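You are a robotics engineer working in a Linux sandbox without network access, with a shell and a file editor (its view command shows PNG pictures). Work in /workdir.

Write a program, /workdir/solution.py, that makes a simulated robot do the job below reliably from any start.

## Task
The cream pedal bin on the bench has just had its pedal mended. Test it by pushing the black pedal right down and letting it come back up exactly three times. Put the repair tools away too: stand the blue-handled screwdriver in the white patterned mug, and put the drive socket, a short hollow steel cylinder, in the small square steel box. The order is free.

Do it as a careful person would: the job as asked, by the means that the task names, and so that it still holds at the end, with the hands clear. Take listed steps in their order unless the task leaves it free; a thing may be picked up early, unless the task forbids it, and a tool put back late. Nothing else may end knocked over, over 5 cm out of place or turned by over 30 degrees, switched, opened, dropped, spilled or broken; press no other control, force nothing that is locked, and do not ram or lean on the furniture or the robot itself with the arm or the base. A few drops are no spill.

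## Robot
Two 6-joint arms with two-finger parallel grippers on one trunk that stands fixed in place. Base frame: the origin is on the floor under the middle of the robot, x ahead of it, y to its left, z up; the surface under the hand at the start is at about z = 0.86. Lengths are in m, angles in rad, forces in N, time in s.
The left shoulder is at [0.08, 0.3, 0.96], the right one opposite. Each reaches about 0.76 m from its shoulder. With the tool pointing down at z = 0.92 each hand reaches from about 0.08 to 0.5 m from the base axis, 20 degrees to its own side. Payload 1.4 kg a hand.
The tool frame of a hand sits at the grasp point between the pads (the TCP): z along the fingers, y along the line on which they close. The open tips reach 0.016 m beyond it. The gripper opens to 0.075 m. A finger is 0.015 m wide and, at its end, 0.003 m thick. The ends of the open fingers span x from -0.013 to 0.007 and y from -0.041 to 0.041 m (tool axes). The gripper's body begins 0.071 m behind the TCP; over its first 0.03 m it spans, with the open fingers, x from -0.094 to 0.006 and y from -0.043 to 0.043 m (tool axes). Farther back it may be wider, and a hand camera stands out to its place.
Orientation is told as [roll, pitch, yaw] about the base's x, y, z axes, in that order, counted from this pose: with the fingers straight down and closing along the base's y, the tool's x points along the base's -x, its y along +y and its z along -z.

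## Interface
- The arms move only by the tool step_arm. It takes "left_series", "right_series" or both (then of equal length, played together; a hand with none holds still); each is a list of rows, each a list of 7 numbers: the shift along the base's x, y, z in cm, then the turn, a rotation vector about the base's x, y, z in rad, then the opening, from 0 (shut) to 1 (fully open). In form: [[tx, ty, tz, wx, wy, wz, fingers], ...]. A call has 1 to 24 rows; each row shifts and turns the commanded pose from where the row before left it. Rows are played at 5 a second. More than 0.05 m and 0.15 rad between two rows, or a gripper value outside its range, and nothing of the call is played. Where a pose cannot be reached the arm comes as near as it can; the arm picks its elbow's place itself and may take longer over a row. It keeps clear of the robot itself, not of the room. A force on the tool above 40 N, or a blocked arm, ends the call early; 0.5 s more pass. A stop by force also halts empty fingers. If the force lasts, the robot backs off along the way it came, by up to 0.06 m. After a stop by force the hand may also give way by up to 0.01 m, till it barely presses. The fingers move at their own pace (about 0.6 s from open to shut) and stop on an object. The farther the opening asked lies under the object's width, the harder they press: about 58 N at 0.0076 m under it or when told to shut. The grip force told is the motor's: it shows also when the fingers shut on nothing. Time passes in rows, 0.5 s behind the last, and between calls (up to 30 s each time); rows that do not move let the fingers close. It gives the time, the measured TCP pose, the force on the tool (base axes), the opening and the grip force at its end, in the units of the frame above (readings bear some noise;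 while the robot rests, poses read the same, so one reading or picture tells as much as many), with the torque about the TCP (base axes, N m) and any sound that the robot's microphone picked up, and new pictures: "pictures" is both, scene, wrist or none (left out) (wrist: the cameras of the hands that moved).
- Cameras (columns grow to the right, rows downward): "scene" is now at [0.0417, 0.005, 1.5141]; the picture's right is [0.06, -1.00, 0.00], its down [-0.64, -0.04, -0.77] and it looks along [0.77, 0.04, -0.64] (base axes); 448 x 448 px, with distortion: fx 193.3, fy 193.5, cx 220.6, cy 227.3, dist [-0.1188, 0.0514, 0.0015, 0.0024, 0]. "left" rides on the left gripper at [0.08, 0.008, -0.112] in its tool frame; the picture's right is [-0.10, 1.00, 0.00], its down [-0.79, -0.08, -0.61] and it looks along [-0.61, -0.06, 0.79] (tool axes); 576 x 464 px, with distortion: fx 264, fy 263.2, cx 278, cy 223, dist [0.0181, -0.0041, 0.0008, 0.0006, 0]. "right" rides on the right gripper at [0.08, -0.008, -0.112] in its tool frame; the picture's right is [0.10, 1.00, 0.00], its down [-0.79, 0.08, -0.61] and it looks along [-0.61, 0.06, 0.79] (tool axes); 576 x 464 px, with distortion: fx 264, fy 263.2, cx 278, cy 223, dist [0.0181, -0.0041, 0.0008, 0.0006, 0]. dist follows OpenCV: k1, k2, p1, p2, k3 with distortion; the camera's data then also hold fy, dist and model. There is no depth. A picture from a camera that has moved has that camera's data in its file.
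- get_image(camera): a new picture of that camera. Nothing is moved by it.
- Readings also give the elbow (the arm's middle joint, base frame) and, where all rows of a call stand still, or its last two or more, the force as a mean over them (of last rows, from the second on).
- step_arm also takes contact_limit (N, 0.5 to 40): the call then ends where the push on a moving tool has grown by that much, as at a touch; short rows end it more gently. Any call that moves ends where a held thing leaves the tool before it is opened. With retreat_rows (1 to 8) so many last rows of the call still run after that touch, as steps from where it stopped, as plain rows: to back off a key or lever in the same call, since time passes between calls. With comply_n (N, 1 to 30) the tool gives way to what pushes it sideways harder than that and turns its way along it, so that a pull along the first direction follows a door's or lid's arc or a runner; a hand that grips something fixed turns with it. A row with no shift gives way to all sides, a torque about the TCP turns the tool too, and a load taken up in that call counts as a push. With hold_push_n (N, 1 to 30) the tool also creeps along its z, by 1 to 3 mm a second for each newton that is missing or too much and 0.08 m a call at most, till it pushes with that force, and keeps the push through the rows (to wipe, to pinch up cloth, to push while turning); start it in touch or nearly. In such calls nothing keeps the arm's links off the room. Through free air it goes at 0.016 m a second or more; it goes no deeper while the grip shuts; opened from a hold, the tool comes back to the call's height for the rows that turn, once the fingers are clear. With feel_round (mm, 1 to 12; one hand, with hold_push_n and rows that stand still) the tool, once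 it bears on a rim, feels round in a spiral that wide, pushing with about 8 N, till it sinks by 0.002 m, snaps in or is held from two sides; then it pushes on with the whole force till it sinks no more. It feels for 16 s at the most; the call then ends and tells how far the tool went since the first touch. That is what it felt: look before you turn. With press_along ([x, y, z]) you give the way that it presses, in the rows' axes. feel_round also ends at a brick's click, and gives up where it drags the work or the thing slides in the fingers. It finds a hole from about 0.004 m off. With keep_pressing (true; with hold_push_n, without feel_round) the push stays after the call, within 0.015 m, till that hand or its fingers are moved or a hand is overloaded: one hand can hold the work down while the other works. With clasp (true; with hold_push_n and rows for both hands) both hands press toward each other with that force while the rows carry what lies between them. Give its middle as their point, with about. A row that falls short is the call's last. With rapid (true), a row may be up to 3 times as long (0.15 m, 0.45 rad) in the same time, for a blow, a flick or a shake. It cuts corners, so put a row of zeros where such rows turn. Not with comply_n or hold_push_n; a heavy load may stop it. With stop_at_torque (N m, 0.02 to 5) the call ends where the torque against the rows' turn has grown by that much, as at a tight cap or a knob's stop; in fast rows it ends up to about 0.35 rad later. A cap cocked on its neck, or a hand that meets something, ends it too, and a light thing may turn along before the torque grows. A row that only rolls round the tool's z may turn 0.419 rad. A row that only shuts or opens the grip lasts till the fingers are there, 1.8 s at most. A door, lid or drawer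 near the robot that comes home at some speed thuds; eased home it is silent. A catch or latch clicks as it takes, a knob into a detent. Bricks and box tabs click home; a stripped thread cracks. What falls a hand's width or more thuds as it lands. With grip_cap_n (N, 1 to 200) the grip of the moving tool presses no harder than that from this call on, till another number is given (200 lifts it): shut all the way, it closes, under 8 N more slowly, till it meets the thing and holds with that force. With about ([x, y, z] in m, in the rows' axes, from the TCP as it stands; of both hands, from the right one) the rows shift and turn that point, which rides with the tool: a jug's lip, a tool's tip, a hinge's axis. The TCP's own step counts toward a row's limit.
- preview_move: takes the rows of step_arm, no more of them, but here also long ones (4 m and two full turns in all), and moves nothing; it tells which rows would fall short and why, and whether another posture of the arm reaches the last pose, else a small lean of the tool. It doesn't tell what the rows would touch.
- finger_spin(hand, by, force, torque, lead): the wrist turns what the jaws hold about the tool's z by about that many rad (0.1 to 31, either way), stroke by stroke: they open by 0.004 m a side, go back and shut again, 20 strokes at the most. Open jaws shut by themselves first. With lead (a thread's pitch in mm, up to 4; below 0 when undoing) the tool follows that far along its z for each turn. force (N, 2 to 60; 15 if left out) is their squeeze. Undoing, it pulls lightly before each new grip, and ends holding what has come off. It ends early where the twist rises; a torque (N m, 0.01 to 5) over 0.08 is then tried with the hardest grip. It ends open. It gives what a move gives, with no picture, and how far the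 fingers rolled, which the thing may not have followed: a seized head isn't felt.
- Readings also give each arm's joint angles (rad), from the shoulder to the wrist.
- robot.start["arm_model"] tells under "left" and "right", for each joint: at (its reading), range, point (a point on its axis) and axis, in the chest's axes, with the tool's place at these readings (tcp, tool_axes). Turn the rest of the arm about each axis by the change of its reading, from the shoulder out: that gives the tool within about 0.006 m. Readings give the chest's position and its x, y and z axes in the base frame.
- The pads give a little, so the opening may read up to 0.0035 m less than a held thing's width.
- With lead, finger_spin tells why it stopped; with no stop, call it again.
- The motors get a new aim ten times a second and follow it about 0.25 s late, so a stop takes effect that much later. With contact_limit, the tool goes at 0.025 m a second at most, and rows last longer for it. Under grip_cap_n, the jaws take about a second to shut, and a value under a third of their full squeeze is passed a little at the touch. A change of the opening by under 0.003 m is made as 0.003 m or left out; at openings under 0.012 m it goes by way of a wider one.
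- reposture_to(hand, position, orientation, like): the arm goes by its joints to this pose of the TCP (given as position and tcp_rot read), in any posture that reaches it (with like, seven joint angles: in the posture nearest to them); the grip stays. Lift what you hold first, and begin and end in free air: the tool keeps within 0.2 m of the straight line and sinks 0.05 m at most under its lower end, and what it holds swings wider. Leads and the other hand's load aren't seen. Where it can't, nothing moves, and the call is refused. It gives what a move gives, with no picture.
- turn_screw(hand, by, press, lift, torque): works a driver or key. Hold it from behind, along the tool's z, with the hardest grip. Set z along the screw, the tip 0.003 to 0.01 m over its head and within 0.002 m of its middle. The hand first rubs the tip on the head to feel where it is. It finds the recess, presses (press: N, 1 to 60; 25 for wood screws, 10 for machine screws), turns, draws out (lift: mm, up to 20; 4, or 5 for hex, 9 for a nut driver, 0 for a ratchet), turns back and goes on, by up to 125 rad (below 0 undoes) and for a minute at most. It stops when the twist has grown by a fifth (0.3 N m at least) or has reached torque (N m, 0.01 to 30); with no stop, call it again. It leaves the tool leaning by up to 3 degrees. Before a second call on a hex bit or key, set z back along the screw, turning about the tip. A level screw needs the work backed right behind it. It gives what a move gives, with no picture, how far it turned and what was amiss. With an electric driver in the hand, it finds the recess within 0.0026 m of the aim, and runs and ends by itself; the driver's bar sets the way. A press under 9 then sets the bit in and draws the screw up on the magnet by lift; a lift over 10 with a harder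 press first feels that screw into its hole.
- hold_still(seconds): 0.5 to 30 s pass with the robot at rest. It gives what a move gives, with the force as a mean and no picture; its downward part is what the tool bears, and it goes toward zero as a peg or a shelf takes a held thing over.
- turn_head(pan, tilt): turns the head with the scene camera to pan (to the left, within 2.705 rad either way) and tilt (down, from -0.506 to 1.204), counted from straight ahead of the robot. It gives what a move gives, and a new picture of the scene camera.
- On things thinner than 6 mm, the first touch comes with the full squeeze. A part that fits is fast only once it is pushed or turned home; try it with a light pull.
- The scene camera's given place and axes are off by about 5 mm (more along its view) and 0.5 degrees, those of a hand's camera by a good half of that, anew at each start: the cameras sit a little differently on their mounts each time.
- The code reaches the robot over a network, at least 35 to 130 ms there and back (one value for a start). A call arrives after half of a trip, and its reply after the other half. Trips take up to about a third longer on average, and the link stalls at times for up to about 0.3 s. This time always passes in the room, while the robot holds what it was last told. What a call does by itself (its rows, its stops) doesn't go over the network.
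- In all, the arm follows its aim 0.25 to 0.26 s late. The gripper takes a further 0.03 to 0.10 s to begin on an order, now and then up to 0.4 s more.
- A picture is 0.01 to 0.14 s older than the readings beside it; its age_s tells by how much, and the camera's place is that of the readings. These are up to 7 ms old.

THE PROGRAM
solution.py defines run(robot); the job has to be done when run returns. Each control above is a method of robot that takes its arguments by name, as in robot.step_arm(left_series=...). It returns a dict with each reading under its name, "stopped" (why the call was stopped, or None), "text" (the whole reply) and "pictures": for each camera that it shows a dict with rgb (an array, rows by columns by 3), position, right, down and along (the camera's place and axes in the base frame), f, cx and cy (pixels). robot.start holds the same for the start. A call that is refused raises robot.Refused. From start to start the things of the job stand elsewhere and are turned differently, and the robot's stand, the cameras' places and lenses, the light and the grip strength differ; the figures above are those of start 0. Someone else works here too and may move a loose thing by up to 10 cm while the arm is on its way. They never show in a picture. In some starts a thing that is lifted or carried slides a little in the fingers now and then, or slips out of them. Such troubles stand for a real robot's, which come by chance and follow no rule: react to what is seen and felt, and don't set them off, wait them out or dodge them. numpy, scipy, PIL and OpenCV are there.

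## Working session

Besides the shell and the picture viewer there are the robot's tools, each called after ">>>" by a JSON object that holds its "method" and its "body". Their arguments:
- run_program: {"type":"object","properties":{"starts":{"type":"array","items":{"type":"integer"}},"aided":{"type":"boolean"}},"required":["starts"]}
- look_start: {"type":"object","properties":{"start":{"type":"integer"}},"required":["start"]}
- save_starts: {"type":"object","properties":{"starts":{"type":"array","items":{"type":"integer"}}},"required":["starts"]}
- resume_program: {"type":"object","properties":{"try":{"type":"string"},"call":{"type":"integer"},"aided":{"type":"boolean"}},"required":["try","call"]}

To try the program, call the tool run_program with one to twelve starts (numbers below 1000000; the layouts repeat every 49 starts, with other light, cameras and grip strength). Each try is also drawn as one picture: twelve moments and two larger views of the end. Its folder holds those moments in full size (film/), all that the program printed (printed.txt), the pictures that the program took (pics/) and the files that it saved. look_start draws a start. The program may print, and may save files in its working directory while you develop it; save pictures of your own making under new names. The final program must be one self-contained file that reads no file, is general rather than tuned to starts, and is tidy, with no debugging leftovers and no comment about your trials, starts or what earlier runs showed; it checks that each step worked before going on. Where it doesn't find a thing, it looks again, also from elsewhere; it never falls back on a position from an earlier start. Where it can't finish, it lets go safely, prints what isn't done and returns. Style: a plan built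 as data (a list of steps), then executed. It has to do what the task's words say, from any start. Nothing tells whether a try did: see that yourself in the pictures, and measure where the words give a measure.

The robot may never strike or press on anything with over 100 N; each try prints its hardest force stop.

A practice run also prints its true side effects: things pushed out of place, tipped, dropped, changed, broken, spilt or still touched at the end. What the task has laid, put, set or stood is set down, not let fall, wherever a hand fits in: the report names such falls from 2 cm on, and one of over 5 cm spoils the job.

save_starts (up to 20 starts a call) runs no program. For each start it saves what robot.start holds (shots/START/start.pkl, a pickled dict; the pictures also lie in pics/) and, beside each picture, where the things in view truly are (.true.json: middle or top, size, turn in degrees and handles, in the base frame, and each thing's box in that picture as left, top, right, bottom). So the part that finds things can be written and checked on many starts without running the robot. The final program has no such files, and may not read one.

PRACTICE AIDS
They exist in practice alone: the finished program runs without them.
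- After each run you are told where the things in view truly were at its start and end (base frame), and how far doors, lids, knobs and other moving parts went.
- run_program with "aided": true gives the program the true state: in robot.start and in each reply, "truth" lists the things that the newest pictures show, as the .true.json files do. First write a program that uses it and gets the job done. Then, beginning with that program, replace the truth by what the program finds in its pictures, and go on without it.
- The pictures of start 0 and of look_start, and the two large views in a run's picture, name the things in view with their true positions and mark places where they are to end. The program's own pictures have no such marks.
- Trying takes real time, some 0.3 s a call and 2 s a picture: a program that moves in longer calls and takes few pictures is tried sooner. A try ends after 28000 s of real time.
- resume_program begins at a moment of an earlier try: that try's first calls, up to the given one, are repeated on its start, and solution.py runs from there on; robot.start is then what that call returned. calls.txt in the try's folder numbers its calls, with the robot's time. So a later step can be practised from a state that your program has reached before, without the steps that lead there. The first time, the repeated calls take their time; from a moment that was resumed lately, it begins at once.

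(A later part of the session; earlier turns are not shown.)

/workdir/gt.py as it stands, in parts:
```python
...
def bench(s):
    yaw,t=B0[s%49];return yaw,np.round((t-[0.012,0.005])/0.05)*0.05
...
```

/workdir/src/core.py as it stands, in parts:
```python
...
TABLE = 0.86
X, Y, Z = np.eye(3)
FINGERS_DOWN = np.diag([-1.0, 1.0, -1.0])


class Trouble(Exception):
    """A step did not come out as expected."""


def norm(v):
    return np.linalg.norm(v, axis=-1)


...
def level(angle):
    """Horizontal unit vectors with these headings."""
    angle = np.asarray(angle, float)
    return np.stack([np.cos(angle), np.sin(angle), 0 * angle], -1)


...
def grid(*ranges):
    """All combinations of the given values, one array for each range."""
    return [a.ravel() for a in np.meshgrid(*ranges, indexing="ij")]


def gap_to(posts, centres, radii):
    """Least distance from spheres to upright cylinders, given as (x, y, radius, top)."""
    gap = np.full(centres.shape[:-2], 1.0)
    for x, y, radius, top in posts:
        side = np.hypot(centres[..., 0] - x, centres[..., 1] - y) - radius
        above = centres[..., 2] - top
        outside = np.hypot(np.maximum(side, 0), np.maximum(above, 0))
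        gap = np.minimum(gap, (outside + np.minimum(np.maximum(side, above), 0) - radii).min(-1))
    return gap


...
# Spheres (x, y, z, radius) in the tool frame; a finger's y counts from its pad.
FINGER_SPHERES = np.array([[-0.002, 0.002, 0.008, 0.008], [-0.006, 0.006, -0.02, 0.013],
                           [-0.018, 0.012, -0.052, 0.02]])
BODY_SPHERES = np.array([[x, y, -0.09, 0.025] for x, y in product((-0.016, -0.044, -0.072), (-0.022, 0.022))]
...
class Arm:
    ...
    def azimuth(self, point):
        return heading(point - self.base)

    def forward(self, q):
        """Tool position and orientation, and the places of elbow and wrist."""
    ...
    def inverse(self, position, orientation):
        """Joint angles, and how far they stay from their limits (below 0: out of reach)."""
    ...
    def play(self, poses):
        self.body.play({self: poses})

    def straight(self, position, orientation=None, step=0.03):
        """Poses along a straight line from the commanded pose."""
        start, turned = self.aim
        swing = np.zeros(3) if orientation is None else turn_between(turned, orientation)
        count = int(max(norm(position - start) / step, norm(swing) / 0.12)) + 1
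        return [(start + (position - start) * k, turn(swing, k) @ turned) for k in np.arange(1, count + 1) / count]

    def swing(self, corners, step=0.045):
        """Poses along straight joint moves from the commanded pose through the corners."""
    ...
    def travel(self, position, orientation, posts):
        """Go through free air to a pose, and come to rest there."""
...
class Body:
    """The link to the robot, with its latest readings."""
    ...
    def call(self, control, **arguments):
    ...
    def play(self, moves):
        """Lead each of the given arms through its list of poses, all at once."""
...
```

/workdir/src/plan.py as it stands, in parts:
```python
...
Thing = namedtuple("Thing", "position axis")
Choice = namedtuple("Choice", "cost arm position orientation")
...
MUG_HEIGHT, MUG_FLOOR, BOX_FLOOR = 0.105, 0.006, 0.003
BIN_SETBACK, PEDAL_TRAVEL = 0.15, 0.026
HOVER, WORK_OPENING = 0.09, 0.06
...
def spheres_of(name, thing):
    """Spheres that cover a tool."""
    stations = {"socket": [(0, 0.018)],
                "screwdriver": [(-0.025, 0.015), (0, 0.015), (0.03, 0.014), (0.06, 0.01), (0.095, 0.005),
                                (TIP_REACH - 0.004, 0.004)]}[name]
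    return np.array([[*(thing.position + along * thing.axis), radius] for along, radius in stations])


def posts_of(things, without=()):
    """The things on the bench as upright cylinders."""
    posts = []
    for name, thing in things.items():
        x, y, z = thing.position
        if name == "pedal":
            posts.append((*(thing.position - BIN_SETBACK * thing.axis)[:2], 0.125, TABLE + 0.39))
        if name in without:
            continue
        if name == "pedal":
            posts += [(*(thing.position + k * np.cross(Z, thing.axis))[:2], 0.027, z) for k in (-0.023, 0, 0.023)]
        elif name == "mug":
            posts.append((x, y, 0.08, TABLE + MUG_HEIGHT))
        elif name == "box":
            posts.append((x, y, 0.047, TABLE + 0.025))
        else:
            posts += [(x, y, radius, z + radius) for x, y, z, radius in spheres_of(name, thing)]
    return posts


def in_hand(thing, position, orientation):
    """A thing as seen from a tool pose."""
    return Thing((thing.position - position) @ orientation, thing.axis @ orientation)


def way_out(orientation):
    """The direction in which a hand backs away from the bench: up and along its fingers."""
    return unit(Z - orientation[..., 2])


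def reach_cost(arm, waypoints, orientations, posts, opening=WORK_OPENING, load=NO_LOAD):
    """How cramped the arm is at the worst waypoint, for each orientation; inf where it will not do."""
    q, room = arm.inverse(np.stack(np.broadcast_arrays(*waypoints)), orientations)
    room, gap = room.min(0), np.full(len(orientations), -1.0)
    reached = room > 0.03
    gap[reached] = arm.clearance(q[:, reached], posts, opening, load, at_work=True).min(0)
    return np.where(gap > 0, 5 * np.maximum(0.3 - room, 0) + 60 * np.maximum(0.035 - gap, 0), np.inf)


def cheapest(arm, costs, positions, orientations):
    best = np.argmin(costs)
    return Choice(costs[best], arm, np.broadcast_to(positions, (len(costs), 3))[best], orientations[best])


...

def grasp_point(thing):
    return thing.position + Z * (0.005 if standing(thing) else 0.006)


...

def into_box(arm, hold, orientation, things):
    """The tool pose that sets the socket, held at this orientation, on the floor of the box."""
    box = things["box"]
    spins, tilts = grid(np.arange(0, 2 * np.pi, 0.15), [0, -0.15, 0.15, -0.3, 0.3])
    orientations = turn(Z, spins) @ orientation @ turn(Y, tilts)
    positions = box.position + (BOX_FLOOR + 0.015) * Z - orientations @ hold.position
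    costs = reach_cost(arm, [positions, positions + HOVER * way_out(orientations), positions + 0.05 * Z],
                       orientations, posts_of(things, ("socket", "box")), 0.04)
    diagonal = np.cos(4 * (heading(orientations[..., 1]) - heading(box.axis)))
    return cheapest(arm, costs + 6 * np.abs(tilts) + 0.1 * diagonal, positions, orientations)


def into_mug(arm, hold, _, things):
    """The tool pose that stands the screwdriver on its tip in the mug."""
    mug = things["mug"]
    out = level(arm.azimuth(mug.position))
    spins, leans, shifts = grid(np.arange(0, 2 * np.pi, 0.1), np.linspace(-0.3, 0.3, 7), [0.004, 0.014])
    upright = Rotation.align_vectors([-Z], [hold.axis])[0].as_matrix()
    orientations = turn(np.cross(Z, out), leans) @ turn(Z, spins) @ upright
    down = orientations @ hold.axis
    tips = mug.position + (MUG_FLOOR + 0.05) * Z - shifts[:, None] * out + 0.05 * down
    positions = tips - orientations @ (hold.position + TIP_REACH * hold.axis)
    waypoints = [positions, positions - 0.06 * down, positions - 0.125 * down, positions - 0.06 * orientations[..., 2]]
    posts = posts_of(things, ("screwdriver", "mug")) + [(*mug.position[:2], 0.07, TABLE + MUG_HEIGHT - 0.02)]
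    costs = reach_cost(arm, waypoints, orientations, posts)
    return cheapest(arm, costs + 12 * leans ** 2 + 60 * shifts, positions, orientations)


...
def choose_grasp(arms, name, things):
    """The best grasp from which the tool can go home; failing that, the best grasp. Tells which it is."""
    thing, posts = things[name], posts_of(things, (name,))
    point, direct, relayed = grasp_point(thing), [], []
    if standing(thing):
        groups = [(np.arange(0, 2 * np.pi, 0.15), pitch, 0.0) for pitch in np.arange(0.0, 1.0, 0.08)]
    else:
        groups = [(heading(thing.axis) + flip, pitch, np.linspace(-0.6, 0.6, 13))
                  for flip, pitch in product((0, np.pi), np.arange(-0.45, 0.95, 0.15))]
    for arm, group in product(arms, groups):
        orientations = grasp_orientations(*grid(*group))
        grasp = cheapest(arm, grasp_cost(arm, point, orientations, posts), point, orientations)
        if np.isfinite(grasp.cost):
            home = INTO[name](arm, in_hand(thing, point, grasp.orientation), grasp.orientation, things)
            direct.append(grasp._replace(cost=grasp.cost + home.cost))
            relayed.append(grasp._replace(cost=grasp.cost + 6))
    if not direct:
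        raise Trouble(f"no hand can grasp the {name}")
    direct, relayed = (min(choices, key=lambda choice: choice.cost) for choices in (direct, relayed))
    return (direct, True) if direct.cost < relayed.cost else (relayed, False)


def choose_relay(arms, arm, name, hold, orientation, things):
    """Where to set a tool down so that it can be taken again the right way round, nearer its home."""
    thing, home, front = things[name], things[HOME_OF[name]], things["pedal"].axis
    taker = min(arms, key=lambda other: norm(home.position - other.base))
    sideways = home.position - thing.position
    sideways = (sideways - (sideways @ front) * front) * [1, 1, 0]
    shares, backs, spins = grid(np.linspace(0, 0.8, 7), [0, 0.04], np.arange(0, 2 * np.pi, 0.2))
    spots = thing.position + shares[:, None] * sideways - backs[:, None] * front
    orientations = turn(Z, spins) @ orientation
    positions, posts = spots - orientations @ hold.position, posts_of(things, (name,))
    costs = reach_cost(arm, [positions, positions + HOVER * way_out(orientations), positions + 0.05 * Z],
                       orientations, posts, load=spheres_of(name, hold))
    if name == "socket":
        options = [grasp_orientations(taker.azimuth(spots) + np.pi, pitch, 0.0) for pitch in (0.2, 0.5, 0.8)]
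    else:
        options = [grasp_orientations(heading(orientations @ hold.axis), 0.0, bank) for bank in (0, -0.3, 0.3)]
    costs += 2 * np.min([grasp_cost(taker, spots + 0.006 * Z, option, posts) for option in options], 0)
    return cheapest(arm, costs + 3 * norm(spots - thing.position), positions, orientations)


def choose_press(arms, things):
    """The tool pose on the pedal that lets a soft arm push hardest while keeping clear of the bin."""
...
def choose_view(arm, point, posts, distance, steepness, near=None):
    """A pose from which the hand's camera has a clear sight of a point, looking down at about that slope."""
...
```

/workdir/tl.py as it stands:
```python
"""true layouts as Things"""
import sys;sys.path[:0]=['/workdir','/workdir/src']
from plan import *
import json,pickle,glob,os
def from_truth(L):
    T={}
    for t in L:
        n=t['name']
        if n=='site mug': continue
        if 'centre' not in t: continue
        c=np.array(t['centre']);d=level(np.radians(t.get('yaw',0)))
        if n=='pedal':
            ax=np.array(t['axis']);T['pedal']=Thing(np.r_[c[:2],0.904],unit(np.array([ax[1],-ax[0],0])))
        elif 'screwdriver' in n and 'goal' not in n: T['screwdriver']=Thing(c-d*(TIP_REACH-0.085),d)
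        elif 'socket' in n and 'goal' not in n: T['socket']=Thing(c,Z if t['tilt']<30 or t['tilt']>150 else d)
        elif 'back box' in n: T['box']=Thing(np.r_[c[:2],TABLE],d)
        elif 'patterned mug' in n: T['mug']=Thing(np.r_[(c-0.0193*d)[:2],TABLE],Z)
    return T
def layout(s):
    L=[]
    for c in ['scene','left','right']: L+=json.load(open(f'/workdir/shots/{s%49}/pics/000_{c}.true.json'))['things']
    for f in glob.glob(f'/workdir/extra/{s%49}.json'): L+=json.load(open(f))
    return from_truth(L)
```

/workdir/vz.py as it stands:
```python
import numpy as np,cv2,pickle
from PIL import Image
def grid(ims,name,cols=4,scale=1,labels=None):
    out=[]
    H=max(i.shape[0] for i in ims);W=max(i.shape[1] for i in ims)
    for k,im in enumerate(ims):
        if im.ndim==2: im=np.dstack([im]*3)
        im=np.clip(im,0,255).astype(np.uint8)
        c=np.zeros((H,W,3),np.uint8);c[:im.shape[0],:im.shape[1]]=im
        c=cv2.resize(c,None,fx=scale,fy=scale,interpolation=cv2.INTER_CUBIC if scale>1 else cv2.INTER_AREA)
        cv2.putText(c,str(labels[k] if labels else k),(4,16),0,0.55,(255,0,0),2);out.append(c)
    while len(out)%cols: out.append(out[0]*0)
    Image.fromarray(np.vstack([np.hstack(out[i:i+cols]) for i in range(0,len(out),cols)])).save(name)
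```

```bash
cd /workdir/src && python - <<'E'
s=open('core.py').read()
s=s.replace('''    """Least distance from spheres to upright cylinders, given as (x, y, radius, top)."""
    gap = np.full(centres.shape[:-2], 1.0)
    for x, y, radius, top in posts:
        side = np.hypot(centres[..., 0] - x, centres[..., 1] - y) - radius
        above = centres[..., 2] - top
        outside = np.hypot(np.maximum(side, 0), np.maximum(above, 0))
        gap = np.minimum(gap, (outside + np.minimum(np.maximum(side, above), 0) - radii).min(-1))
    return gap
''','''    """Least distance from spheres to the posts."""
    gap = np.full(centres.shape[:-2], 1.0)
    for post in posts:
        side = (np.hypot(centres[..., 0] - post.x, centres[..., 1] - post.y) - post.radius - radii) * post.trust
        gap = np.minimum(gap, np.maximum(side, centres[..., 2] - post.top - radii).min(-1))
    return gap
''')
s=s.replace('''class Trouble(''','''# An obstacle, as an upright cylinder. Where something may stick out of it, only the
# share `trust` of a sideways gap counts.
Post = namedtuple("Post", "x y radius top trust", defaults=[1.0])


class Trouble(''').replace("FINGERS_DOWN = np.diag([-1.0, 1.0, -1.0])\n\n\n","FINGERS_DOWN = np.diag([-1.0, 1.0, -1.0])\n\n")
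s=s.replace('''FINGER_SPHERES = np.array([[-0.002, 0.002, 0.008, 0.008], [-0.006, 0.006, -0.02, 0.013],
                           [-0.018, 0.012, -0.052, 0.02]])''','''FINGER_SPHERES = np.array([[-0.002, 0.0, 0.009, 0.007], [-0.005, 0.002, -0.018, 0.009],
                           [-0.006, 0.004, -0.05, 0.012], [-0.035, 0.004, -0.052, 0.012]])''')
open('core.py','w').write(s)
s=open('plan.py').read()
a=s.index('def posts_of');b=s.index('def in_hand')
s=s[:a]+'''def posts_of(things, without=()):
    """The things on the bench as obstacles. The mug's handle may point any way."""
    posts = []
    for name, thing in things.items():
        x, y, z = thing.position
        if name == "pedal":
            posts.append(Post(*(thing.position - BIN_SETBACK * thing.axis)[:2], 0.125, TABLE + 0.39))
        if name in without:
            continue
        if name == "pedal":
            posts += [Post(*(thing.position + k * np.cross(Z, thing.axis))[:2], 0.026, z) for k in (-0.023, 0, 0.023)]
        elif name == "mug":
            posts.append(Post(x, y, 0.043, TABLE + MUG_HEIGHT, 0.5))
        elif name == "box":
            posts.append(Post(x, y, 0.04, TABLE + 0.025, 0.8))
        else:
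            posts += [Post(x, y, radius, z + radius) for x, y, z, radius in spheres_of(name, thing)]
    return posts


'''+s[b:]
s=s.replace('''    return np.where(gap > 0, 5 * np.maximum(0.3 - room, 0) + 60 * np.maximum(0.035 - gap, 0), np.inf)''','''    twist = 0.5 * np.abs(q[0, :, 4] - np.pi / 2) + 0.1 * np.abs(q[0, :, 5])
    return np.where(gap > 0, 8 * np.maximum(0.22 - room, 0) + 80 * np.maximum(0.03 - gap, 0) + twist, np.inf)''')
a=s.index('def grasp_point');b=s.index('def into_box')
s=s[:a]+'''def grasp_points(positions, orientations):
    """Where the TCP goes. A leaning hand takes hold nearer its tips, which keeps its camera off the bench."""
    fingers = orientations[..., 2]
    return positions + 0.0055 * Z - 0.02 * (1 + fingers[..., 2:]) * fingers


def grasp_cost(arm, positions, orientations, posts):
    points = grasp_points(positions, orientations)
    waypoints = [points, points + HOVER * way_out(orientations), points + 0.05 * Z]
    bank, tilt = orientations[:, 2, 1], 1 + orientations[:, 2, 2]
    return reach_cost(arm, waypoints, orientations, posts) + 6 * bank ** 2 + 2 * tilt


'''+s[b:]
s=s.replace('''    mug = things["mug"]
    out =''','''    if hold.axis[0] < 0:
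        return Choice(np.inf, arm, None, None)
    mug = things["mug"]
    out =''').replace('''"""The tool pose that stands the screwdriver on its tip in the mug."""''','''"""The tool pose that stands the screwdriver on its tip in the mug. The tip has to be on the camera's side."""''')
s=s.replace('''    posts = posts_of(things, ("screwdriver", "mug")) + [(*mug.position[:2], 0.07, TABLE + MUG_HEIGHT - 0.02)]
    costs = reach_cost(arm, waypoints, orientations, posts)
''','''    costs = reach_cost(arm, waypoints, orientations, posts_of(things, ("screwdriver",)))
''')
s=s.replace('''    point, direct, relayed = grasp_point(thing), [], []
''','''    direct, relayed = [], []
''').replace('''        grasp = cheapest(arm, grasp_cost(arm, point, orientations, posts), point, orientations)
''','''        grasp = cheapest(arm, grasp_cost(arm, thing.position, orientations, posts),
                         grasp_points(thing.position, orientations), orientations)
''').replace('''in_hand(thing, point, grasp.orientation), grasp.orientation, things)''','''in_hand(thing, grasp.position, grasp.orientation), grasp.orientation, things)''')
s=s.replace("np.arange(0.0, 1.0, 0.08)","np.arange(0.0, 1.0, 0.07)")
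s=s.replace('''    shares, backs, spins = grid(np.linspace(0, 0.8, 7), [0, 0.04], np.arange(0, 2 * np.pi, 0.2))
    spots = thing.position + shares[:, None] * sideways - backs[:, None] * front
''','''    on_bench = [other.position for other in things.values()] + [spheres_of(name, thing)[-2:][0, :3]]
    room_in_front = max((point - thing.position) @ front for point in on_bench)
    shares, forths, spins = grid(np.linspace(-0.1, 0.8, 7), np.linspace(-0.03, room_in_front, 4),
                                 np.arange(0, 2 * np.pi, 0.2))
    spots = thing.position + shares[:, None] * sideways + forths[:, None] * front
''').replace("grasp_cost(taker, spots + 0.006 * Z, option, posts)","grasp_cost(taker, spots, option, posts)")
open('plan.py','w').write(s)
E
python /tmp/t.py
```

```text
 0 | r c0.2 t0.21 b0.0 r0.6 y0.1 > r c-0.0 t0.21 b0.0 r0.3 y0.1| l c6.2 t0.30 b0.0 r0.7 y0.2 RELAY l c1.9 t0.30 b0.0 r1.2 y0.3 True l c0.7 t0.15 b0.0 r-1.8 y0.1 > l c0.4 t1.42 b-0.0 r-0.0 y-0.0| l c5.1 t0.65 b0.4 r-0.8 y0.0 0.3
 1 | r c0.4 t0.56 b0.0 r0.0 y0.0 > r c0.1 t0.56 b0.0 r0.3 y0.2| l c0.9 t0.10 b-0.1 r1.0 y-0.1 > l c0.7 t1.57 b0.0 r-0.0 y-0.0| r c5.3 t0.79 b-0.7 r-0.8 y0.4 0.2
 2 | r c2.3 t0.70 b0.0 r-0.1 y-0.0 > r c1.8 t0.85 b0.0 r0.0 y0.0| l c0.9 t0.18 b-0.1 r1.3 y-0.2 > l c0.5 t1.42 b0.0 r0.0 y0.0| l c5.4 t0.86 b0.3 r-0.1 y0.4 0.2
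 3 | r c0.5 t0.35 b0.0 r-1.0 y-0.3 > r c0.1 t0.35 b0.0 r-0.4 y-0.1| l c1.3 t0.18 b0.1 r-0.6 y-0.0 > l c1.2 t1.62 b-0.0 r0.0 y-0.0| l c4.9 t0.65 b0.6 r-0.7 y0.3 0.2
 4 | r c0.2 t0.35 b0.0 r0.1 y0.0 > r c0.1 t0.35 b0.0 r0.6 y0.2| l c6.2 t0.18 b0.1 r-0.6 y0.0 RELAY l c1.6 t0.18 b0.1 r-1.2 y-0.1 True l c0.7 t0.15 b0.0 r1.7 y-0.1 > l c0.5 t1.42 b0.0 r-0.0 y-0.0| r c4.9 t0.65 b-0.6 r-0.7 y0.3 0.3
 5 | r c2.1 t0.84 b0.0 r-0.0 y-0.0 > r c0.6 t0.84 b0.0 r0.0 y0.0| r c3.0 t0.62 b-0.6 r-1.3 y0.3 > r c0.4 t1.42 b0.0 r-0.0 y-0.0| r c4.9 t0.58 b-0.5 r-0.9 y0.2 0.2
 6 | r c0.2 t0.35 b0.0 r-0.1 y-0.0 > r c0.0 t0.35 b0.0 r0.4 y0.1| l c6.3 t0.46 b-0.1 r0.6 y0.2 > l c3.6 t1.72 b-0.0 r0.0 y-0.0| r c4.8 t0.51 b-0.5 r-1.1 y0.0 0.2
 7 | r c0.2 t0.56 b0.0 r-0.0 y-0.0 > r c-0.1 t0.56 b0.0 r-0.0 y-0.0| l c3.5 t0.40 b-0.4 r1.2 y-0.1 > l c0.6 t1.57 b0.0 r-0.0 y0.0| r c5.6 t0.86 b-0.3 r-0.2 y0.2 0.2
 8 | r c0.3 t0.56 b0.0 r0.0 y0.0 > r c0.0 t0.56 b0.0 r0.1 y0.0| r c6.2 t0.32 b0.1 r0.3 y-0.0 RELAY r c2.6 t0.32 b0.1 r-0.1 y-0.1 True l c1.3 t0.33 b0.3 r-1.7 y0.1 > l c0.4 t1.42 b0.0 r0.0 y0.0| r c5.1 t0.65 b-0.4 r-0.8 y0.0 0.2
 9 | r c0.1 t0.35 b0.0 r0.0 y0.0 > r c-0.1 t0.35 b0.0 r-0.0 y-0.0| l c0.8 t0.10 b0.1 r-1.0 y0.1 > l c0.7 t1.57 b0.0 r-0.0 y0.0| r c5.0 t0.72 b-0.5 r-0.4 y0.3 0.3
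10 | r c0.6 t0.49 b0.0 r0.2 y0.1 > r c0.1 t0.49 b0.0 r-0.5 y-0.2| l c1.3 t0.33 b0.3 r-1.5 y0.2 > l c0.4 t1.42 b0.0 r0.0 y0.1| r c5.2 t0.79 b-0.3 r-0.0 y0.4 0.2
11 | r c0.0 t0.28 b0.0 r0.0 y0.0 > r c-0.1 t0.28 b0.0 r-0.1 y-0.0| l c6.1 t0.15 b0.0 r0.2 y0.0 RELAY l c0.7 t0.15 b0.0 r-1.1 y-0.1 True l c0.7 t0.15 b0.0 r1.8 y-0.1 > l c0.5 t1.42 b0.0 r-0.0 y-0.1| l c5.1 t0.72 b0.6 r-0.8 y0.4 0.3
12 | r c0.7 t0.77 b0.0 r-0.0 y0.0 > r c-0.0 t0.77 b0.0 r0.0 y0.0| l c2.4 t0.30 b0.0 r0.2 y0.1 > l c2.2 t1.67 b-0.0 r0.0 y-0.0| l c4.7 t0.58 b0.5 r-0.7 y0.3 0.2
13 | r c0.3 t0.49 b0.0 r-0.4 y-0.2 > r c-0.1 t0.49 b0.0 r0.0 y0.0| l c2.9 t0.25 b0.2 r-1.1 y0.2 > l c0.4 t1.42 b-0.0 r-0.0 y-0.1| l c4.9 t0.65 b0.6 r-0.7 y0.3 0.2
14 | r c0.1 t0.28 b0.0 r-0.1 y-0.0 > r c-0.0 t0.28 b0.0 r-0.1 y-0.0| l c1.0 t0.25 b0.2 r-1.3 y0.2 > l c0.4 t1.42 b0.0 r0.0 y0.0| r c4.7 t0.58 b-0.5 r-0.7 y0.3 0.2
15 | r c0.3 t0.49 b0.0 r-0.0 y-0.0 > r c0.1 t0.49 b0.0 r0.0 y0.0| l c6.3 t0.32 b-0.1 r0.7 y0.1 RELAY l c3.8 t0.32 b-0.1 r1.3 y0.3 True l c1.1 t0.25 b0.2 r-1.7 y0.1 > l c0.4 t1.42 b-0.0 r0.0 y0.0| r c5.3 t0.79 b-0.7 r-0.8 y0.4 0.2
16 | r c1.6 t0.56 b0.0 r-1.2 y-0.5 > r c0.1 t0.56 b0.0 r-0.1 y-0.1| l c3.0 t0.52 b0.5 r-0.6 y0.4 > l c1.1 t1.62 b-0.0 r0.0 y-0.0| r c5.4 t0.79 b-0.3 r-0.2 y0.2 0.2
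17 | r c0.4 t0.70 b0.0 r-0.0 y-0.0 > r c-0.1 t0.70 b0.0 r-0.0 y-0.0| l c2.5 t0.32 b0.1 r-0.2 y0.0 > l c2.3 t1.77 b0.0 r-0.0 y0.0| l c5.1 t0.65 b0.4 r-0.8 y0.0 0.2
18 | r c0.2 t0.35 b0.0 r0.1 y0.0 > r c0.1 t0.35 b0.0 r0.5 y0.2| l c4.6 t0.45 b0.0 r0.2 y0.1 > l c4.4 t1.72 b-0.0 r0.0 y-0.0| l c5.6 t0.86 b0.3 r-0.2 y0.2 0.2
19 | r c4.5 t0.98 b0.0 r-0.0 y-0.0 > r c1.3 t0.83 b0.0 r0.0 y0.0| l c3.2 t0.52 b0.5 r-0.8 y0.3 > l c1.2 t1.62 b-0.0 r0.0 y-0.1| r c6.7 t1.14 b-0.8 r-1.2 y0.1 0.1
20 | r c0.2 t0.42 b0.0 r-0.1 y-0.0 > r c0.1 t0.42 b0.0 r0.4 y0.2| l c1.1 t0.20 b0.2 r-1.0 y0.1 > l c0.6 t1.57 b-0.0 r0.0 y0.0| l c5.1 t0.65 b0.4 r-0.8 y0.0 0.2
21 | r c0.2 t0.35 b0.0 r0.1 y0.0 > r c0.0 t0.35 b0.0 r0.5 y0.2| l c1.1 t0.30 b0.0 r-1.8 y0.3 > l c0.7 t1.37 b-0.0 r0.0 y0.0| l c5.1 t0.72 b0.6 r-0.8 y0.4 0.2
22 | r c0.1 t0.35 b0.0 r0.1 y0.0 > r c-0.1 t0.35 b0.0 r0.1 y0.0| l c0.8 t0.18 b0.1 r-1.3 y0.2 > l c0.5 t1.42 b0.0 r0.0 y0.1| l c4.4 t0.44 b0.4 r-0.9 y0.1 0.3
23 | r c0.0 t0.21 b0.0 r0.0 y0.0 > r c-0.0 t0.21 b0.0 r-0.4 y-0.1| l c1.0 t0.25 b0.2 r-1.1 y0.2 > l c0.5 t1.42 b0.0 r0.0 y0.1| r c4.7 t0.58 b-0.5 r-0.7 y0.3 0.2
24 | r c0.4 t0.56 b0.0 r0.0 y0.0 > r c0.1 t0.56 b0.0 r-0.0 y-0.0| l c0.7 t0.18 b-0.1 r1.3 y-0.2 > l c0.4 t1.42 b0.0 r0.0 y0.0| l c5.2 t0.79 b0.5 r-0.4 y0.4 0.2
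25 | r c1.1 t0.77 b0.0 r-0.0 y-0.0 > r c0.5 t0.77 b0.0 r-0.1 y-0.1| l c1.2 t0.32 b0.1 r1.9 y-0.3 > l c0.5 t1.27 b0.0 r0.0 y0.0| r c5.6 t0.86 b-0.7 r-0.8 y0.4 0.2
26 | ?| l c0.7 t0.00 b0.0 r-0.2 y0.0 > l c0.6 t1.57 b0.0 r-0.0 y-0.0| l c3.8 t0.37 b0.4 r-1.3 y0.1 0.1
27 | r c0.1 t0.21 b0.0 r-0.1 y-0.0 > r c0.0 t0.21 b0.0 r0.2 y0.0| ?| r c4.1 t0.44 b-0.4 r-1.1 y0.2 0.1
28 | r c1.2 t0.63 b0.0 r-0.3 y-0.2 > r c0.0 t0.63 b0.0 r-0.1 y-0.1| l c3.3 t0.30 b0.0 r0.4 y0.1 > l c2.4 t1.67 b0.0 r-0.0 y0.0| r c5.3 t0.79 b-0.7 r-0.8 y0.4 0.2
29 | r c0.4 t0.56 b0.0 r-0.0 y-0.0 > r c0.1 t0.56 b0.0 r-0.1 y-0.0| l c0.7 t0.15 b0.0 r1.8 y-0.1 > l c0.4 t1.42 b0.0 r0.0 y0.0| l c5.9 t0.93 b0.6 r-0.6 y0.2 0.2
30 | r c-0.0 t0.28 b0.0 r0.0 y0.0 > r c-0.1 t0.28 b0.0 r-0.0 y-0.0| l c1.2 t0.20 b-0.2 r0.7 y-0.2 > l c0.7 t1.57 b0.0 r-0.0 y-0.0| l c4.6 t0.51 b0.5 r-1.1 y0.3 0.3
31 | r c0.5 t0.49 b0.0 r0.1 y0.1 > r c-0.1 t0.49 b0.0 r-0.0 y-0.0| l c6.1 t0.15 b0.0 r-0.2 y-0.0 RELAY l c0.6 t0.15 b0.0 r1.2 y0.1 True l c0.7 t0.15 b0.0 r-1.8 y0.1 > l c0.5 t1.42 b-0.0 r-0.0 y-0.1| r c5.1 t0.65 b-0.4 r-0.8 y0.0 0.3
32 | r c0.1 t0.28 b0.0 r-0.0 y-0.0 > r c-0.0 t0.28 b0.0 r-0.2 y-0.1| l c2.5 t0.18 b-0.1 r1.4 y-0.2 > l c0.4 t1.42 b0.0 r-0.0 y-0.0| l c5.2 t0.79 b0.3 r-0.0 y0.4 0.3
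33 | r c0.4 t0.56 b0.0 r0.1 y0.0 > r c0.1 t0.56 b0.0 r-0.0 y-0.0| ?| r c4.2 t0.44 b-0.4 r-1.1 y0.2 0.1
34 | r c0.1 t0.21 b0.0 r-0.0 y-0.0 > r c0.0 t0.21 b0.0 r-0.5 y-0.1| l c0.9 t0.18 b-0.1 r1.9 y-0.1 > l c0.4 t1.42 b0.0 r-0.0 y-0.0| r c4.4 t0.51 b-0.5 r-0.7 y0.3 0.3
35 | r c0.5 t0.70 b0.0 r0.1 y0.1 > r c-0.0 t0.70 b0.0 r0.1 y0.1| l c1.1 t0.25 b0.2 r-1.8 y0.1 > l c0.6 t1.52 b-0.0 r0.0 y0.0| r c5.7 t0.86 b-0.3 r-0.4 y0.0 0.2
36 | r c0.3 t0.49 b0.0 r-0.0 y-0.0 > r c0.1 t0.49 b0.0 r-0.4 y-0.2| l c1.0 t0.25 b-0.2 r1.3 y-0.2 > l c0.4 t1.42 b0.0 r0.0 y0.0| r c5.6 t0.86 b-0.3 r-0.2 y0.2 0.2
37 | r c0.4 t0.56 b0.0 r0.0 y0.0 > r c0.1 t0.56 b0.0 r-0.0 y-0.0| l c1.1 t0.20 b-0.2 r1.5 y-0.0 > l c0.7 t1.57 b0.0 r-0.0 y0.0| r c5.4 t0.79 b0.0 r-0.0 y0.0 0.2
38 | r c-0.0 t0.21 b0.0 r0.0 y0.0 > r c-0.1 t0.21 b0.0 r0.1 y0.0| l c0.8 t0.18 b-0.1 r1.5 y-0.2 > l c0.4 t1.42 b0.0 r0.0 y0.0| r c5.1 t0.72 b-0.6 r-0.8 y0.4 0.3
39 | r c0.5 t0.63 b0.0 r0.0 y0.0 > r c0.1 t0.63 b0.0 r0.1 y0.0| l c0.9 t0.18 b0.1 r-1.7 y0.1 > l c0.5 t1.42 b0.0 r0.0 y0.1| l c5.6 t0.86 b0.3 r-0.2 y0.2 0.2
40 | r c0.3 t0.56 b0.0 r-0.0 y-0.0 > r c-0.0 t0.56 b0.0 r0.0 y0.0| l c1.1 t0.20 b0.2 r-0.9 y0.1 > l c0.7 t1.57 b0.0 r-0.0 y0.0| r c5.6 t0.86 b-0.3 r-0.2 y0.2 0.2
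41 | r c0.6 t0.77 b0.0 r0.0 y0.0 > r c-0.1 t0.77 b0.0 r-0.0 y-0.0| l c3.0 t0.42 b0.3 r-0.7 y0.1 > l c2.2 t1.67 b0.0 r-0.0 y0.0| r c6.4 t1.00 b-0.8 r-1.2 y0.1 0.2
42 | r c0.1 t0.35 b0.0 r-0.0 y-0.0 > r c-0.0 t0.35 b0.0 r-0.3 y-0.1| l c0.8 t0.18 b0.1 r-1.6 y0.2 > l c0.4 t1.42 b-0.0 r-0.0 y-0.0| r c5.0 t0.72 b-0.5 r-0.4 y0.3 0.2
43 | r c1.0 t0.77 b0.0 r0.0 y0.0 > r c0.0 t0.77 b0.0 r0.1 y0.1| l c1.0 t0.25 b0.2 r-1.7 y0.1 > l c0.4 t1.42 b0.0 r0.0 y0.0| r c6.4 t1.00 b-0.8 r-1.2 y0.1 0.1
44 | r c0.1 t0.21 b0.0 r-0.0 y-0.0 > r c0.0 t0.21 b0.0 r0.6 y0.1| r c0.7 t0.15 b0.0 r1.7 y-0.1 > r c0.4 t1.42 b0.0 r-0.0 y-0.0| r c3.8 t0.51 b-0.5 r-1.0 y0.3 0.2
45 | r c0.2 t0.42 b0.0 r-0.0 y-0.0 > r c0.1 t0.42 b0.0 r-0.3 y-0.1| l c0.8 t0.18 b0.1 r-1.6 y0.2 > l c0.4 t1.42 b0.0 r0.0 y0.0| l c5.2 t0.79 b0.3 r-0.0 y0.4 0.2
46 | r c1.8 t0.63 b0.0 r0.5 y0.3 > r c0.1 t0.63 b0.0 r-0.0 y-0.0| l c1.5 t0.30 b-0.3 r1.6 y0.0 > l c0.6 t1.57 b0.0 r-0.0 y0.0| l c4.4 t0.44 b0.4 r-0.9 y0.1 0.2
47 | r c0.4 t0.56 b0.0 r0.1 y0.0 > r c0.0 t0.56 b0.0 r-0.1 y-0.1| l c1.0 t0.18 b-0.1 r1.5 y-0.2 > l c0.4 t1.42 b0.0 r-0.0 y-0.0| l c4.8 t0.51 b0.5 r-1.1 y0.0 0.2
48 | r c0.4 t0.35 b0.0 r0.8 y0.3 > r c0.0 t0.35 b0.0 r0.5 y0.2| r c4.0 t0.62 b-0.6 r-1.8 y0.0 > r c1.6 t1.62 b0.0 r0.0 y0.0| r c4.6 t0.44 b-0.4 r-1.1 y0.0 0.2
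```

```bash
cd /workdir; df -h . | tail -1; cat > rec.py <<'E'
"""dev only: records every call and reply"""
import pickle,numpy as np
class Rec:
    def __init__(s,robot):
        s._r=robot;s.start=robot.start;s.Refused=robot.Refused;s.LOG=[];s.tag=None
    def __getattr__(s,n):
        f=getattr(s._r,n)
        def g(**k):
            r=f(**k);s.LOG.append(dict(control=n,args=k,reply=r,tag=s.tag));return r
        return g
    def save(s): pickle.dump((s.start,s.LOG),open('log.pkl','wb'))
E
cat > solution.py <<'E'
import sys
sys.path[:0]=['/workdir','/workdir/src']
from tl import *
from rec import Rec
def run(robot):
    rec=Rec(robot)
    try: go(rec)
    finally: rec.save()
def go(rec):
    b=Body(rec)
    park={}
    for a in b.arms:
        park[a]=np.array([-abs(a.azimuth(a.aim[0]))-1.05,0.05,1.65,1.1,np.pi/2,0])
    moves={}
    for a in b.arms:
        p=a.aim;up=a.straight(p[0]+0.08*Z,step=0.045);a.aim=up[-1];moves[a]=up+a.swing([park[a]]);a.aim=p
    b.play(moves)
    pan,tilt=rec.start['head pan, tilt']
    rec.tag='survey';r=b.call('turn_head',pan=pan,tilt=0.85);T=from_truth(r['truth']);print(list(T))
    def pic(a,tag):
        rec.tag=tag;b.call('get_image',camera=a.name);rec.tag=None
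    last=None
    def use(a):
        nonlocal last
        if last is not None and last is not a: last.travel(*last.forward(park[last])[:2],posts_of(T))
        last=a
    def hover(c,name,hs):
        a=c.arm;use(a);w=way_out(c.orientation)
        a.travel(c.position+HOVER*w,c.orientation,posts_of(T));pic(a,name+' far')
        for h in hs:
            P=a.straight(c.position+h*w);a.play(P+P[-1:]);pic(a,name+' near')
    for name in ['socket','screwdriver']:
        g,direct=choose_grasp(b.arms,name,T);g.arm.grip=0.8
        hover(g,name,[0.04])
        hold=in_hand(T[name],g.position,g.orientation)
        if name=='socket':
            g.arm.grip=0.35;hover(into_box(g.arm,hold,g.orientation,T),'box',[])
        else:
            a=min(b.arms,key=lambda a:norm(T['mug'].position-a.base));use(a);a.grip=0.35
            hold=Thing(np.array([0,0,0.005]),X);d=into_mug(a,hold,None,T)
            a.load=spheres_of(name,hold)
            v=choose_view(a,T['mug'].position+0.09*Z,posts_of(T),0.19,0.5,d._replace(position=d.position+0.12*Z))
            print('view',v.cost,v.position,a.inverse(v.position,v.orientation)[0])
            a.load=NO_LOAD
            a.travel(v.position,v.orientation,posts_of(T));pic(a,'mug')
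    c=choose_press(b.arms,T);c.arm.grip=0;hover(c,'pedal',[0.045])
E
```

```text
/dev/vda        252G  1.8G   80G   3% /
```

>>> {"method": "run_program", "body": {"starts": [26,27,19,32], "aided": true}}

```text
start 26: the program crashed; ended at 6 s after 2 calls; force stops 0; side effects: none; picture: runs/015_start26/film.png
truly, at the start (base frame, m): pedal middle [0.449, 0.47, 0.899], turned to -0.0 degrees (shut 0.0, open 6.0); 70 mm blue screwdriver middle [0.233, 0.498, 0.873], turned -150.0 degrees; site mug top [0.295, 0.769, 0.866], turned -51.0 degrees; 19 mm drive socket middle [0.484, 0.337, 0.875], turned 130.0 degrees; steel back box top [0.525, 0.15, 0.863], turned 51.0 degrees; patterned mug middle [0.307, 0.754, 0.913], turned -51.0 degrees; stud finder switch middle [-0.008, 0.798, 0.893], turned to -0.0 degrees (shut 0.0, open 40.0); stud finder middle [-0.007, 0.799, 0.874], turned -35.0 degrees; pedal bin middle [0.555, 0.576, 1.032], turned -45.0 degrees
truly, at the end (base frame, m): pedal middle [0.449, 0.47, 0.899], turned to -0.0 degrees (shut 0.0, open 6.0); 70 mm blue screwdriver middle [0.233, 0.498, 0.873], turned -150.0 degrees; site mug top [0.295, 0.769, 0.866], turned -51.0 degrees; 19 mm drive socket middle [0.484, 0.337, 0.875], turned 130.0 degrees; steel back box top [0.525, 0.15, 0.863], turned 51.0 degrees
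truly, parts that move: pedal turns from 0 (shut) to 6 (open) degrees: -0 at the start, -0 to -0 on the way, -0 at the end; stud finder switch turns from 0 (shut) to 40 (open) degrees: -0 at the start, -0 to -0 on the way, -0 at the end
['pedal', 'screwdriver', 'socket']
Traceback (most recent call last):
  File "solution.py", line 7, in run
    try: go(rec)
         ~~^^^^^
  File "solution.py", line 33, in go
    g,direct=choose_grasp(b.arms,name,T);g.arm.grip=0.8
             ~~~~~~~~~~~~^^^^^^^^^^^^^^^
  File "/workdir/src/plan.py", line 139, in choose_grasp
    home = INTO[name](arm, in_hand(thing, grasp.position, grasp.orientation), grasp.orientation, things)
  File "/workdir/src/plan.py", line 95, in into_box
    box = things["box"]
          ~~~~~~^^^^^^^
KeyError: 'box'

start 27: the program crashed; ended at 5 s after 2 calls; force stops 0; side effects: none; picture: runs/015_start27/film.png
truly, at the start (base frame, m): pedal middle [0.465, -0.536, 0.899], turned to -0.0 degrees (shut 0.0, open 6.0); 70 mm blue screwdriver middle [0.561, -0.176, 0.873], turned 21.0 degrees; 19 mm drive socket middle [0.406, -0.431, 0.875], turned -83.0 degrees; steel back box top [0.319, -0.657, 0.863], turned -131.0 degrees; steel back box middle [0.319, -0.657, 0.872], turned -131.0 degrees; voltage pen middle [0.27, -0.818, 0.87], turned 40.0 degrees; pedal bin middle [0.571, -0.642, 1.032], turned -135.0 degrees
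truly, at the end (base frame, m): pedal middle [0.465, -0.536, 0.899], turned to -0.0 degrees (shut 0.0, open 6.0); 70 mm blue screwdriver middle [0.561, -0.176, 0.873], turned 21.0 degrees; 19 mm drive socket middle [0.406, -0.431, 0.875], turned -83.0 degrees; steel back box top [0.319, -0.657, 0.863], turned -131.0 degrees
truly, parts that move: pedal turns from 0 (shut) to 6 (open) degrees: -0 at the start, -0 to -0 on the way, -0 at the end
['pedal', 'screwdriver', 'socket']
Traceback (most recent call last):
  File "solution.py", line 7, in run
    try: go(rec)
         ~~^^^^^
  File "solution.py", line 33, in go
    g,direct=choose_grasp(b.arms,name,T);g.arm.grip=0.8
             ~~~~~~~~~~~~^^^^^^^^^^^^^^^
  File "/workdir/src/plan.py", line 139, in choose_grasp
    home = INTO[name](arm, in_hand(thing, grasp.position, grasp.orientation), grasp.orientation, things)
  File "/workdir/src/plan.py", line 95, in into_box
    box = things["box"]
          ~~~~~~^^^^^^^
KeyError: 'box'

start 19: the program crashed; ended at 4 s after 2 calls; force stops 0; side effects: none; picture: runs/015_start19/film.png
truly, at the start (base frame, m): pedal middle [0.75, -0.037, 0.899], turned to -0.0 degrees (shut 0.0, open 6.0); 70 mm blue screwdriver middle [0.578, 0.166, 0.873], turned 114.0 degrees; site mug top [0.647, 0.327, 0.866], turned 102.0 degrees; 19 mm drive socket middle [0.68, -0.014, 0.875], turned 146.0 degrees; steel back box top [0.582, -0.279, 0.863], turned 85.0 degrees; steel back box middle [0.582, -0.279, 0.872], turned 85.0 degrees; patterned mug middle [0.643, 0.345, 0.913], turned 102.0 degrees; stud finder middle [0.66, 0.62, 0.874], turned -80.0 degrees; voltage pen middle [0.811, -0.375, 0.87], turned 85.0 degrees; voltage pen switch middle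 [0.806, -0.428, 0.884], turned to -0.0 degrees (shut 0.0, open 40.0)
truly, at the end (base frame, m): pedal middle [0.75, -0.037, 0.899], turned to -0.0 degrees (shut 0.0, open 6.0); 70 mm blue screwdriver middle [0.578, 0.166, 0.873], turned 114.0 degrees; site mug top [0.647, 0.327, 0.866], turned 102.0 degrees; 19 mm drive socket middle [0.68, -0.014, 0.875], turned 146.0 degrees; steel back box top [0.582, -0.279, 0.863], turned 85.0 degrees
truly, parts that move: pedal turns from 0 (shut) to 6 (open) degrees: -0 at the start, -0 to -0 on the way, -0 at the end; voltage pen switch turns from 0 (shut) to 40 (open) degrees: -0 at the start, -0 to -0 on the way, -0 at the end
['pedal', 'screwdriver', 'socket']
Traceback (most recent call last):
  File "solution.py", line 7, in run
    try: go(rec)
         ~~^^^^^
  File "solution.py", line 33, in go
    g,direct=choose_grasp(b.arms,name,T);g.arm.grip=0.8
             ~~~~~~~~~~~~^^^^^^^^^^^^^^^
  File "/workdir/src/plan.py", line 139, in choose_grasp
    home = INTO[name](arm, in_hand(thing, grasp.position, grasp.orientation), grasp.orientation, things)
  File "/workdir/src/plan.py", line 95, in into_box
    box = things["box"]
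          ~~~~~~^^^^^^^
KeyError: 'box'

start 32: the program crashed; ended at 4 s after 2 calls; force stops 0; side effects: none; picture: runs/015_start32/film.png
truly, at the start (base frame, m): pedal middle [0.6, 0.004, 0.899], turned to -0.0 degrees (shut 0.0, open 6.0); 70 mm blue screwdriver middle [0.433, 0.204, 0.873], turned -94.0 degrees; 19 mm drive socket middle [0.412, 0.006, 0.875], turned 36.0 degrees; steel back box top [0.488, -0.201, 0.863], turned -8.0 degrees; steel back box middle [0.488, -0.201, 0.872], turned -8.0 degrees; patterned mug middle [0.535, 0.294, 0.913], turned 96.0 degrees; voltage pen middle [0.661, -0.334, 0.87], turned 85.0 degrees; stud finder middle [0.51, 0.57, 0.874], turned -80.0 degrees
truly, at the end (base frame, m): pedal middle [0.6, 0.004, 0.899], turned to -0.0 degrees (shut 0.0, open 6.0); 70 mm blue screwdriver middle [0.433, 0.204, 0.873], turned -94.0 degrees; 19 mm drive socket middle [0.412, 0.006, 0.875], turned 36.0 degrees; steel back box top [0.488, -0.201, 0.863], turned -8.0 degrees; stud finder middle [0.51, 0.57, 0.874], turned -80.0 degrees; extractor nozzle middle [0.451, 0.877, 0.889], turned 1.0 degrees
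truly, parts that move: pedal turns from 0 (shut) to 6 (open) degrees: -0 at the start, -0 to -0 on the way, -0 at the end
['pedal', 'screwdriver', 'socket']
Traceback (most recent call last):
  File "solution.py", line 7, in run
    try: go(rec)
         ~~^^^^^
  File "solution.py", line 33, in go
    g,direct=choose_grasp(b.arms,name,T);g.arm.grip=0.8
             ~~~~~~~~~~~~^^^^^^^^^^^^^^^
  File "/workdir/src/plan.py", line 139, in choose_grasp
    home = INTO[name](arm, in_hand(thing, grasp.position, grasp.orientation), grasp.orientation, things)
  File "/workdir/src/plan.py", line 95, in into_box
    box = things["box"]
          ~~~~~~^^^^^^^
KeyError: 'box'
```

```bash
cd /workdir; cat > /tmp/i.py <<'E'
import sys;sys.path.insert(0,'/workdir')
import pickle
from vz import grid
ims=[]
for s in [26,27,19,32]:
    S,L=pickle.load(open(f'/workdir/runs/015_start{s}/log.pkl','rb'))
    ims.append(L[-1]['reply']['pictures']['scene']['rgb']);print([t['name'] for t in L[-1]['reply']['truth']],S['head pan, tilt'])
grid(ims,'viz/a.png',2,1.7)
E
python /tmp/i.py
python - <<'E'
s=open('/workdir/tl.py').read()
s=s.replace("""        if n=='site mug': continue
""","""        if 'top' in t and 'goal' not in n:
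            if 'mug' in n: T['mug']=Thing(np.r_[t['top'][:2],TABLE],Z)
            if 'back box' in n: T['box']=Thing(np.r_[t['top'][:2],TABLE],level(np.radians(t['yaw'])))
""")
open('/workdir/tl.py','w').write(s)
E
```

```text
['pedal', '70 mm blue screwdriver', 'site mug', '19 mm drive socket', 'steel back box'] [0.665, 0.737]
['pedal', '70 mm blue screwdriver', '19 mm drive socket', 'steel back box'] [-0.546, 0.833]
['pedal', '70 mm blue screwdriver', 'site mug', '19 mm drive socket', 'steel back box'] [-0.075, 0.944]
['pedal', '70 mm blue screwdriver', '19 mm drive socket', 'steel back box', 'stud finder', 'extractor nozzle'] [0.182, 0.78]
```

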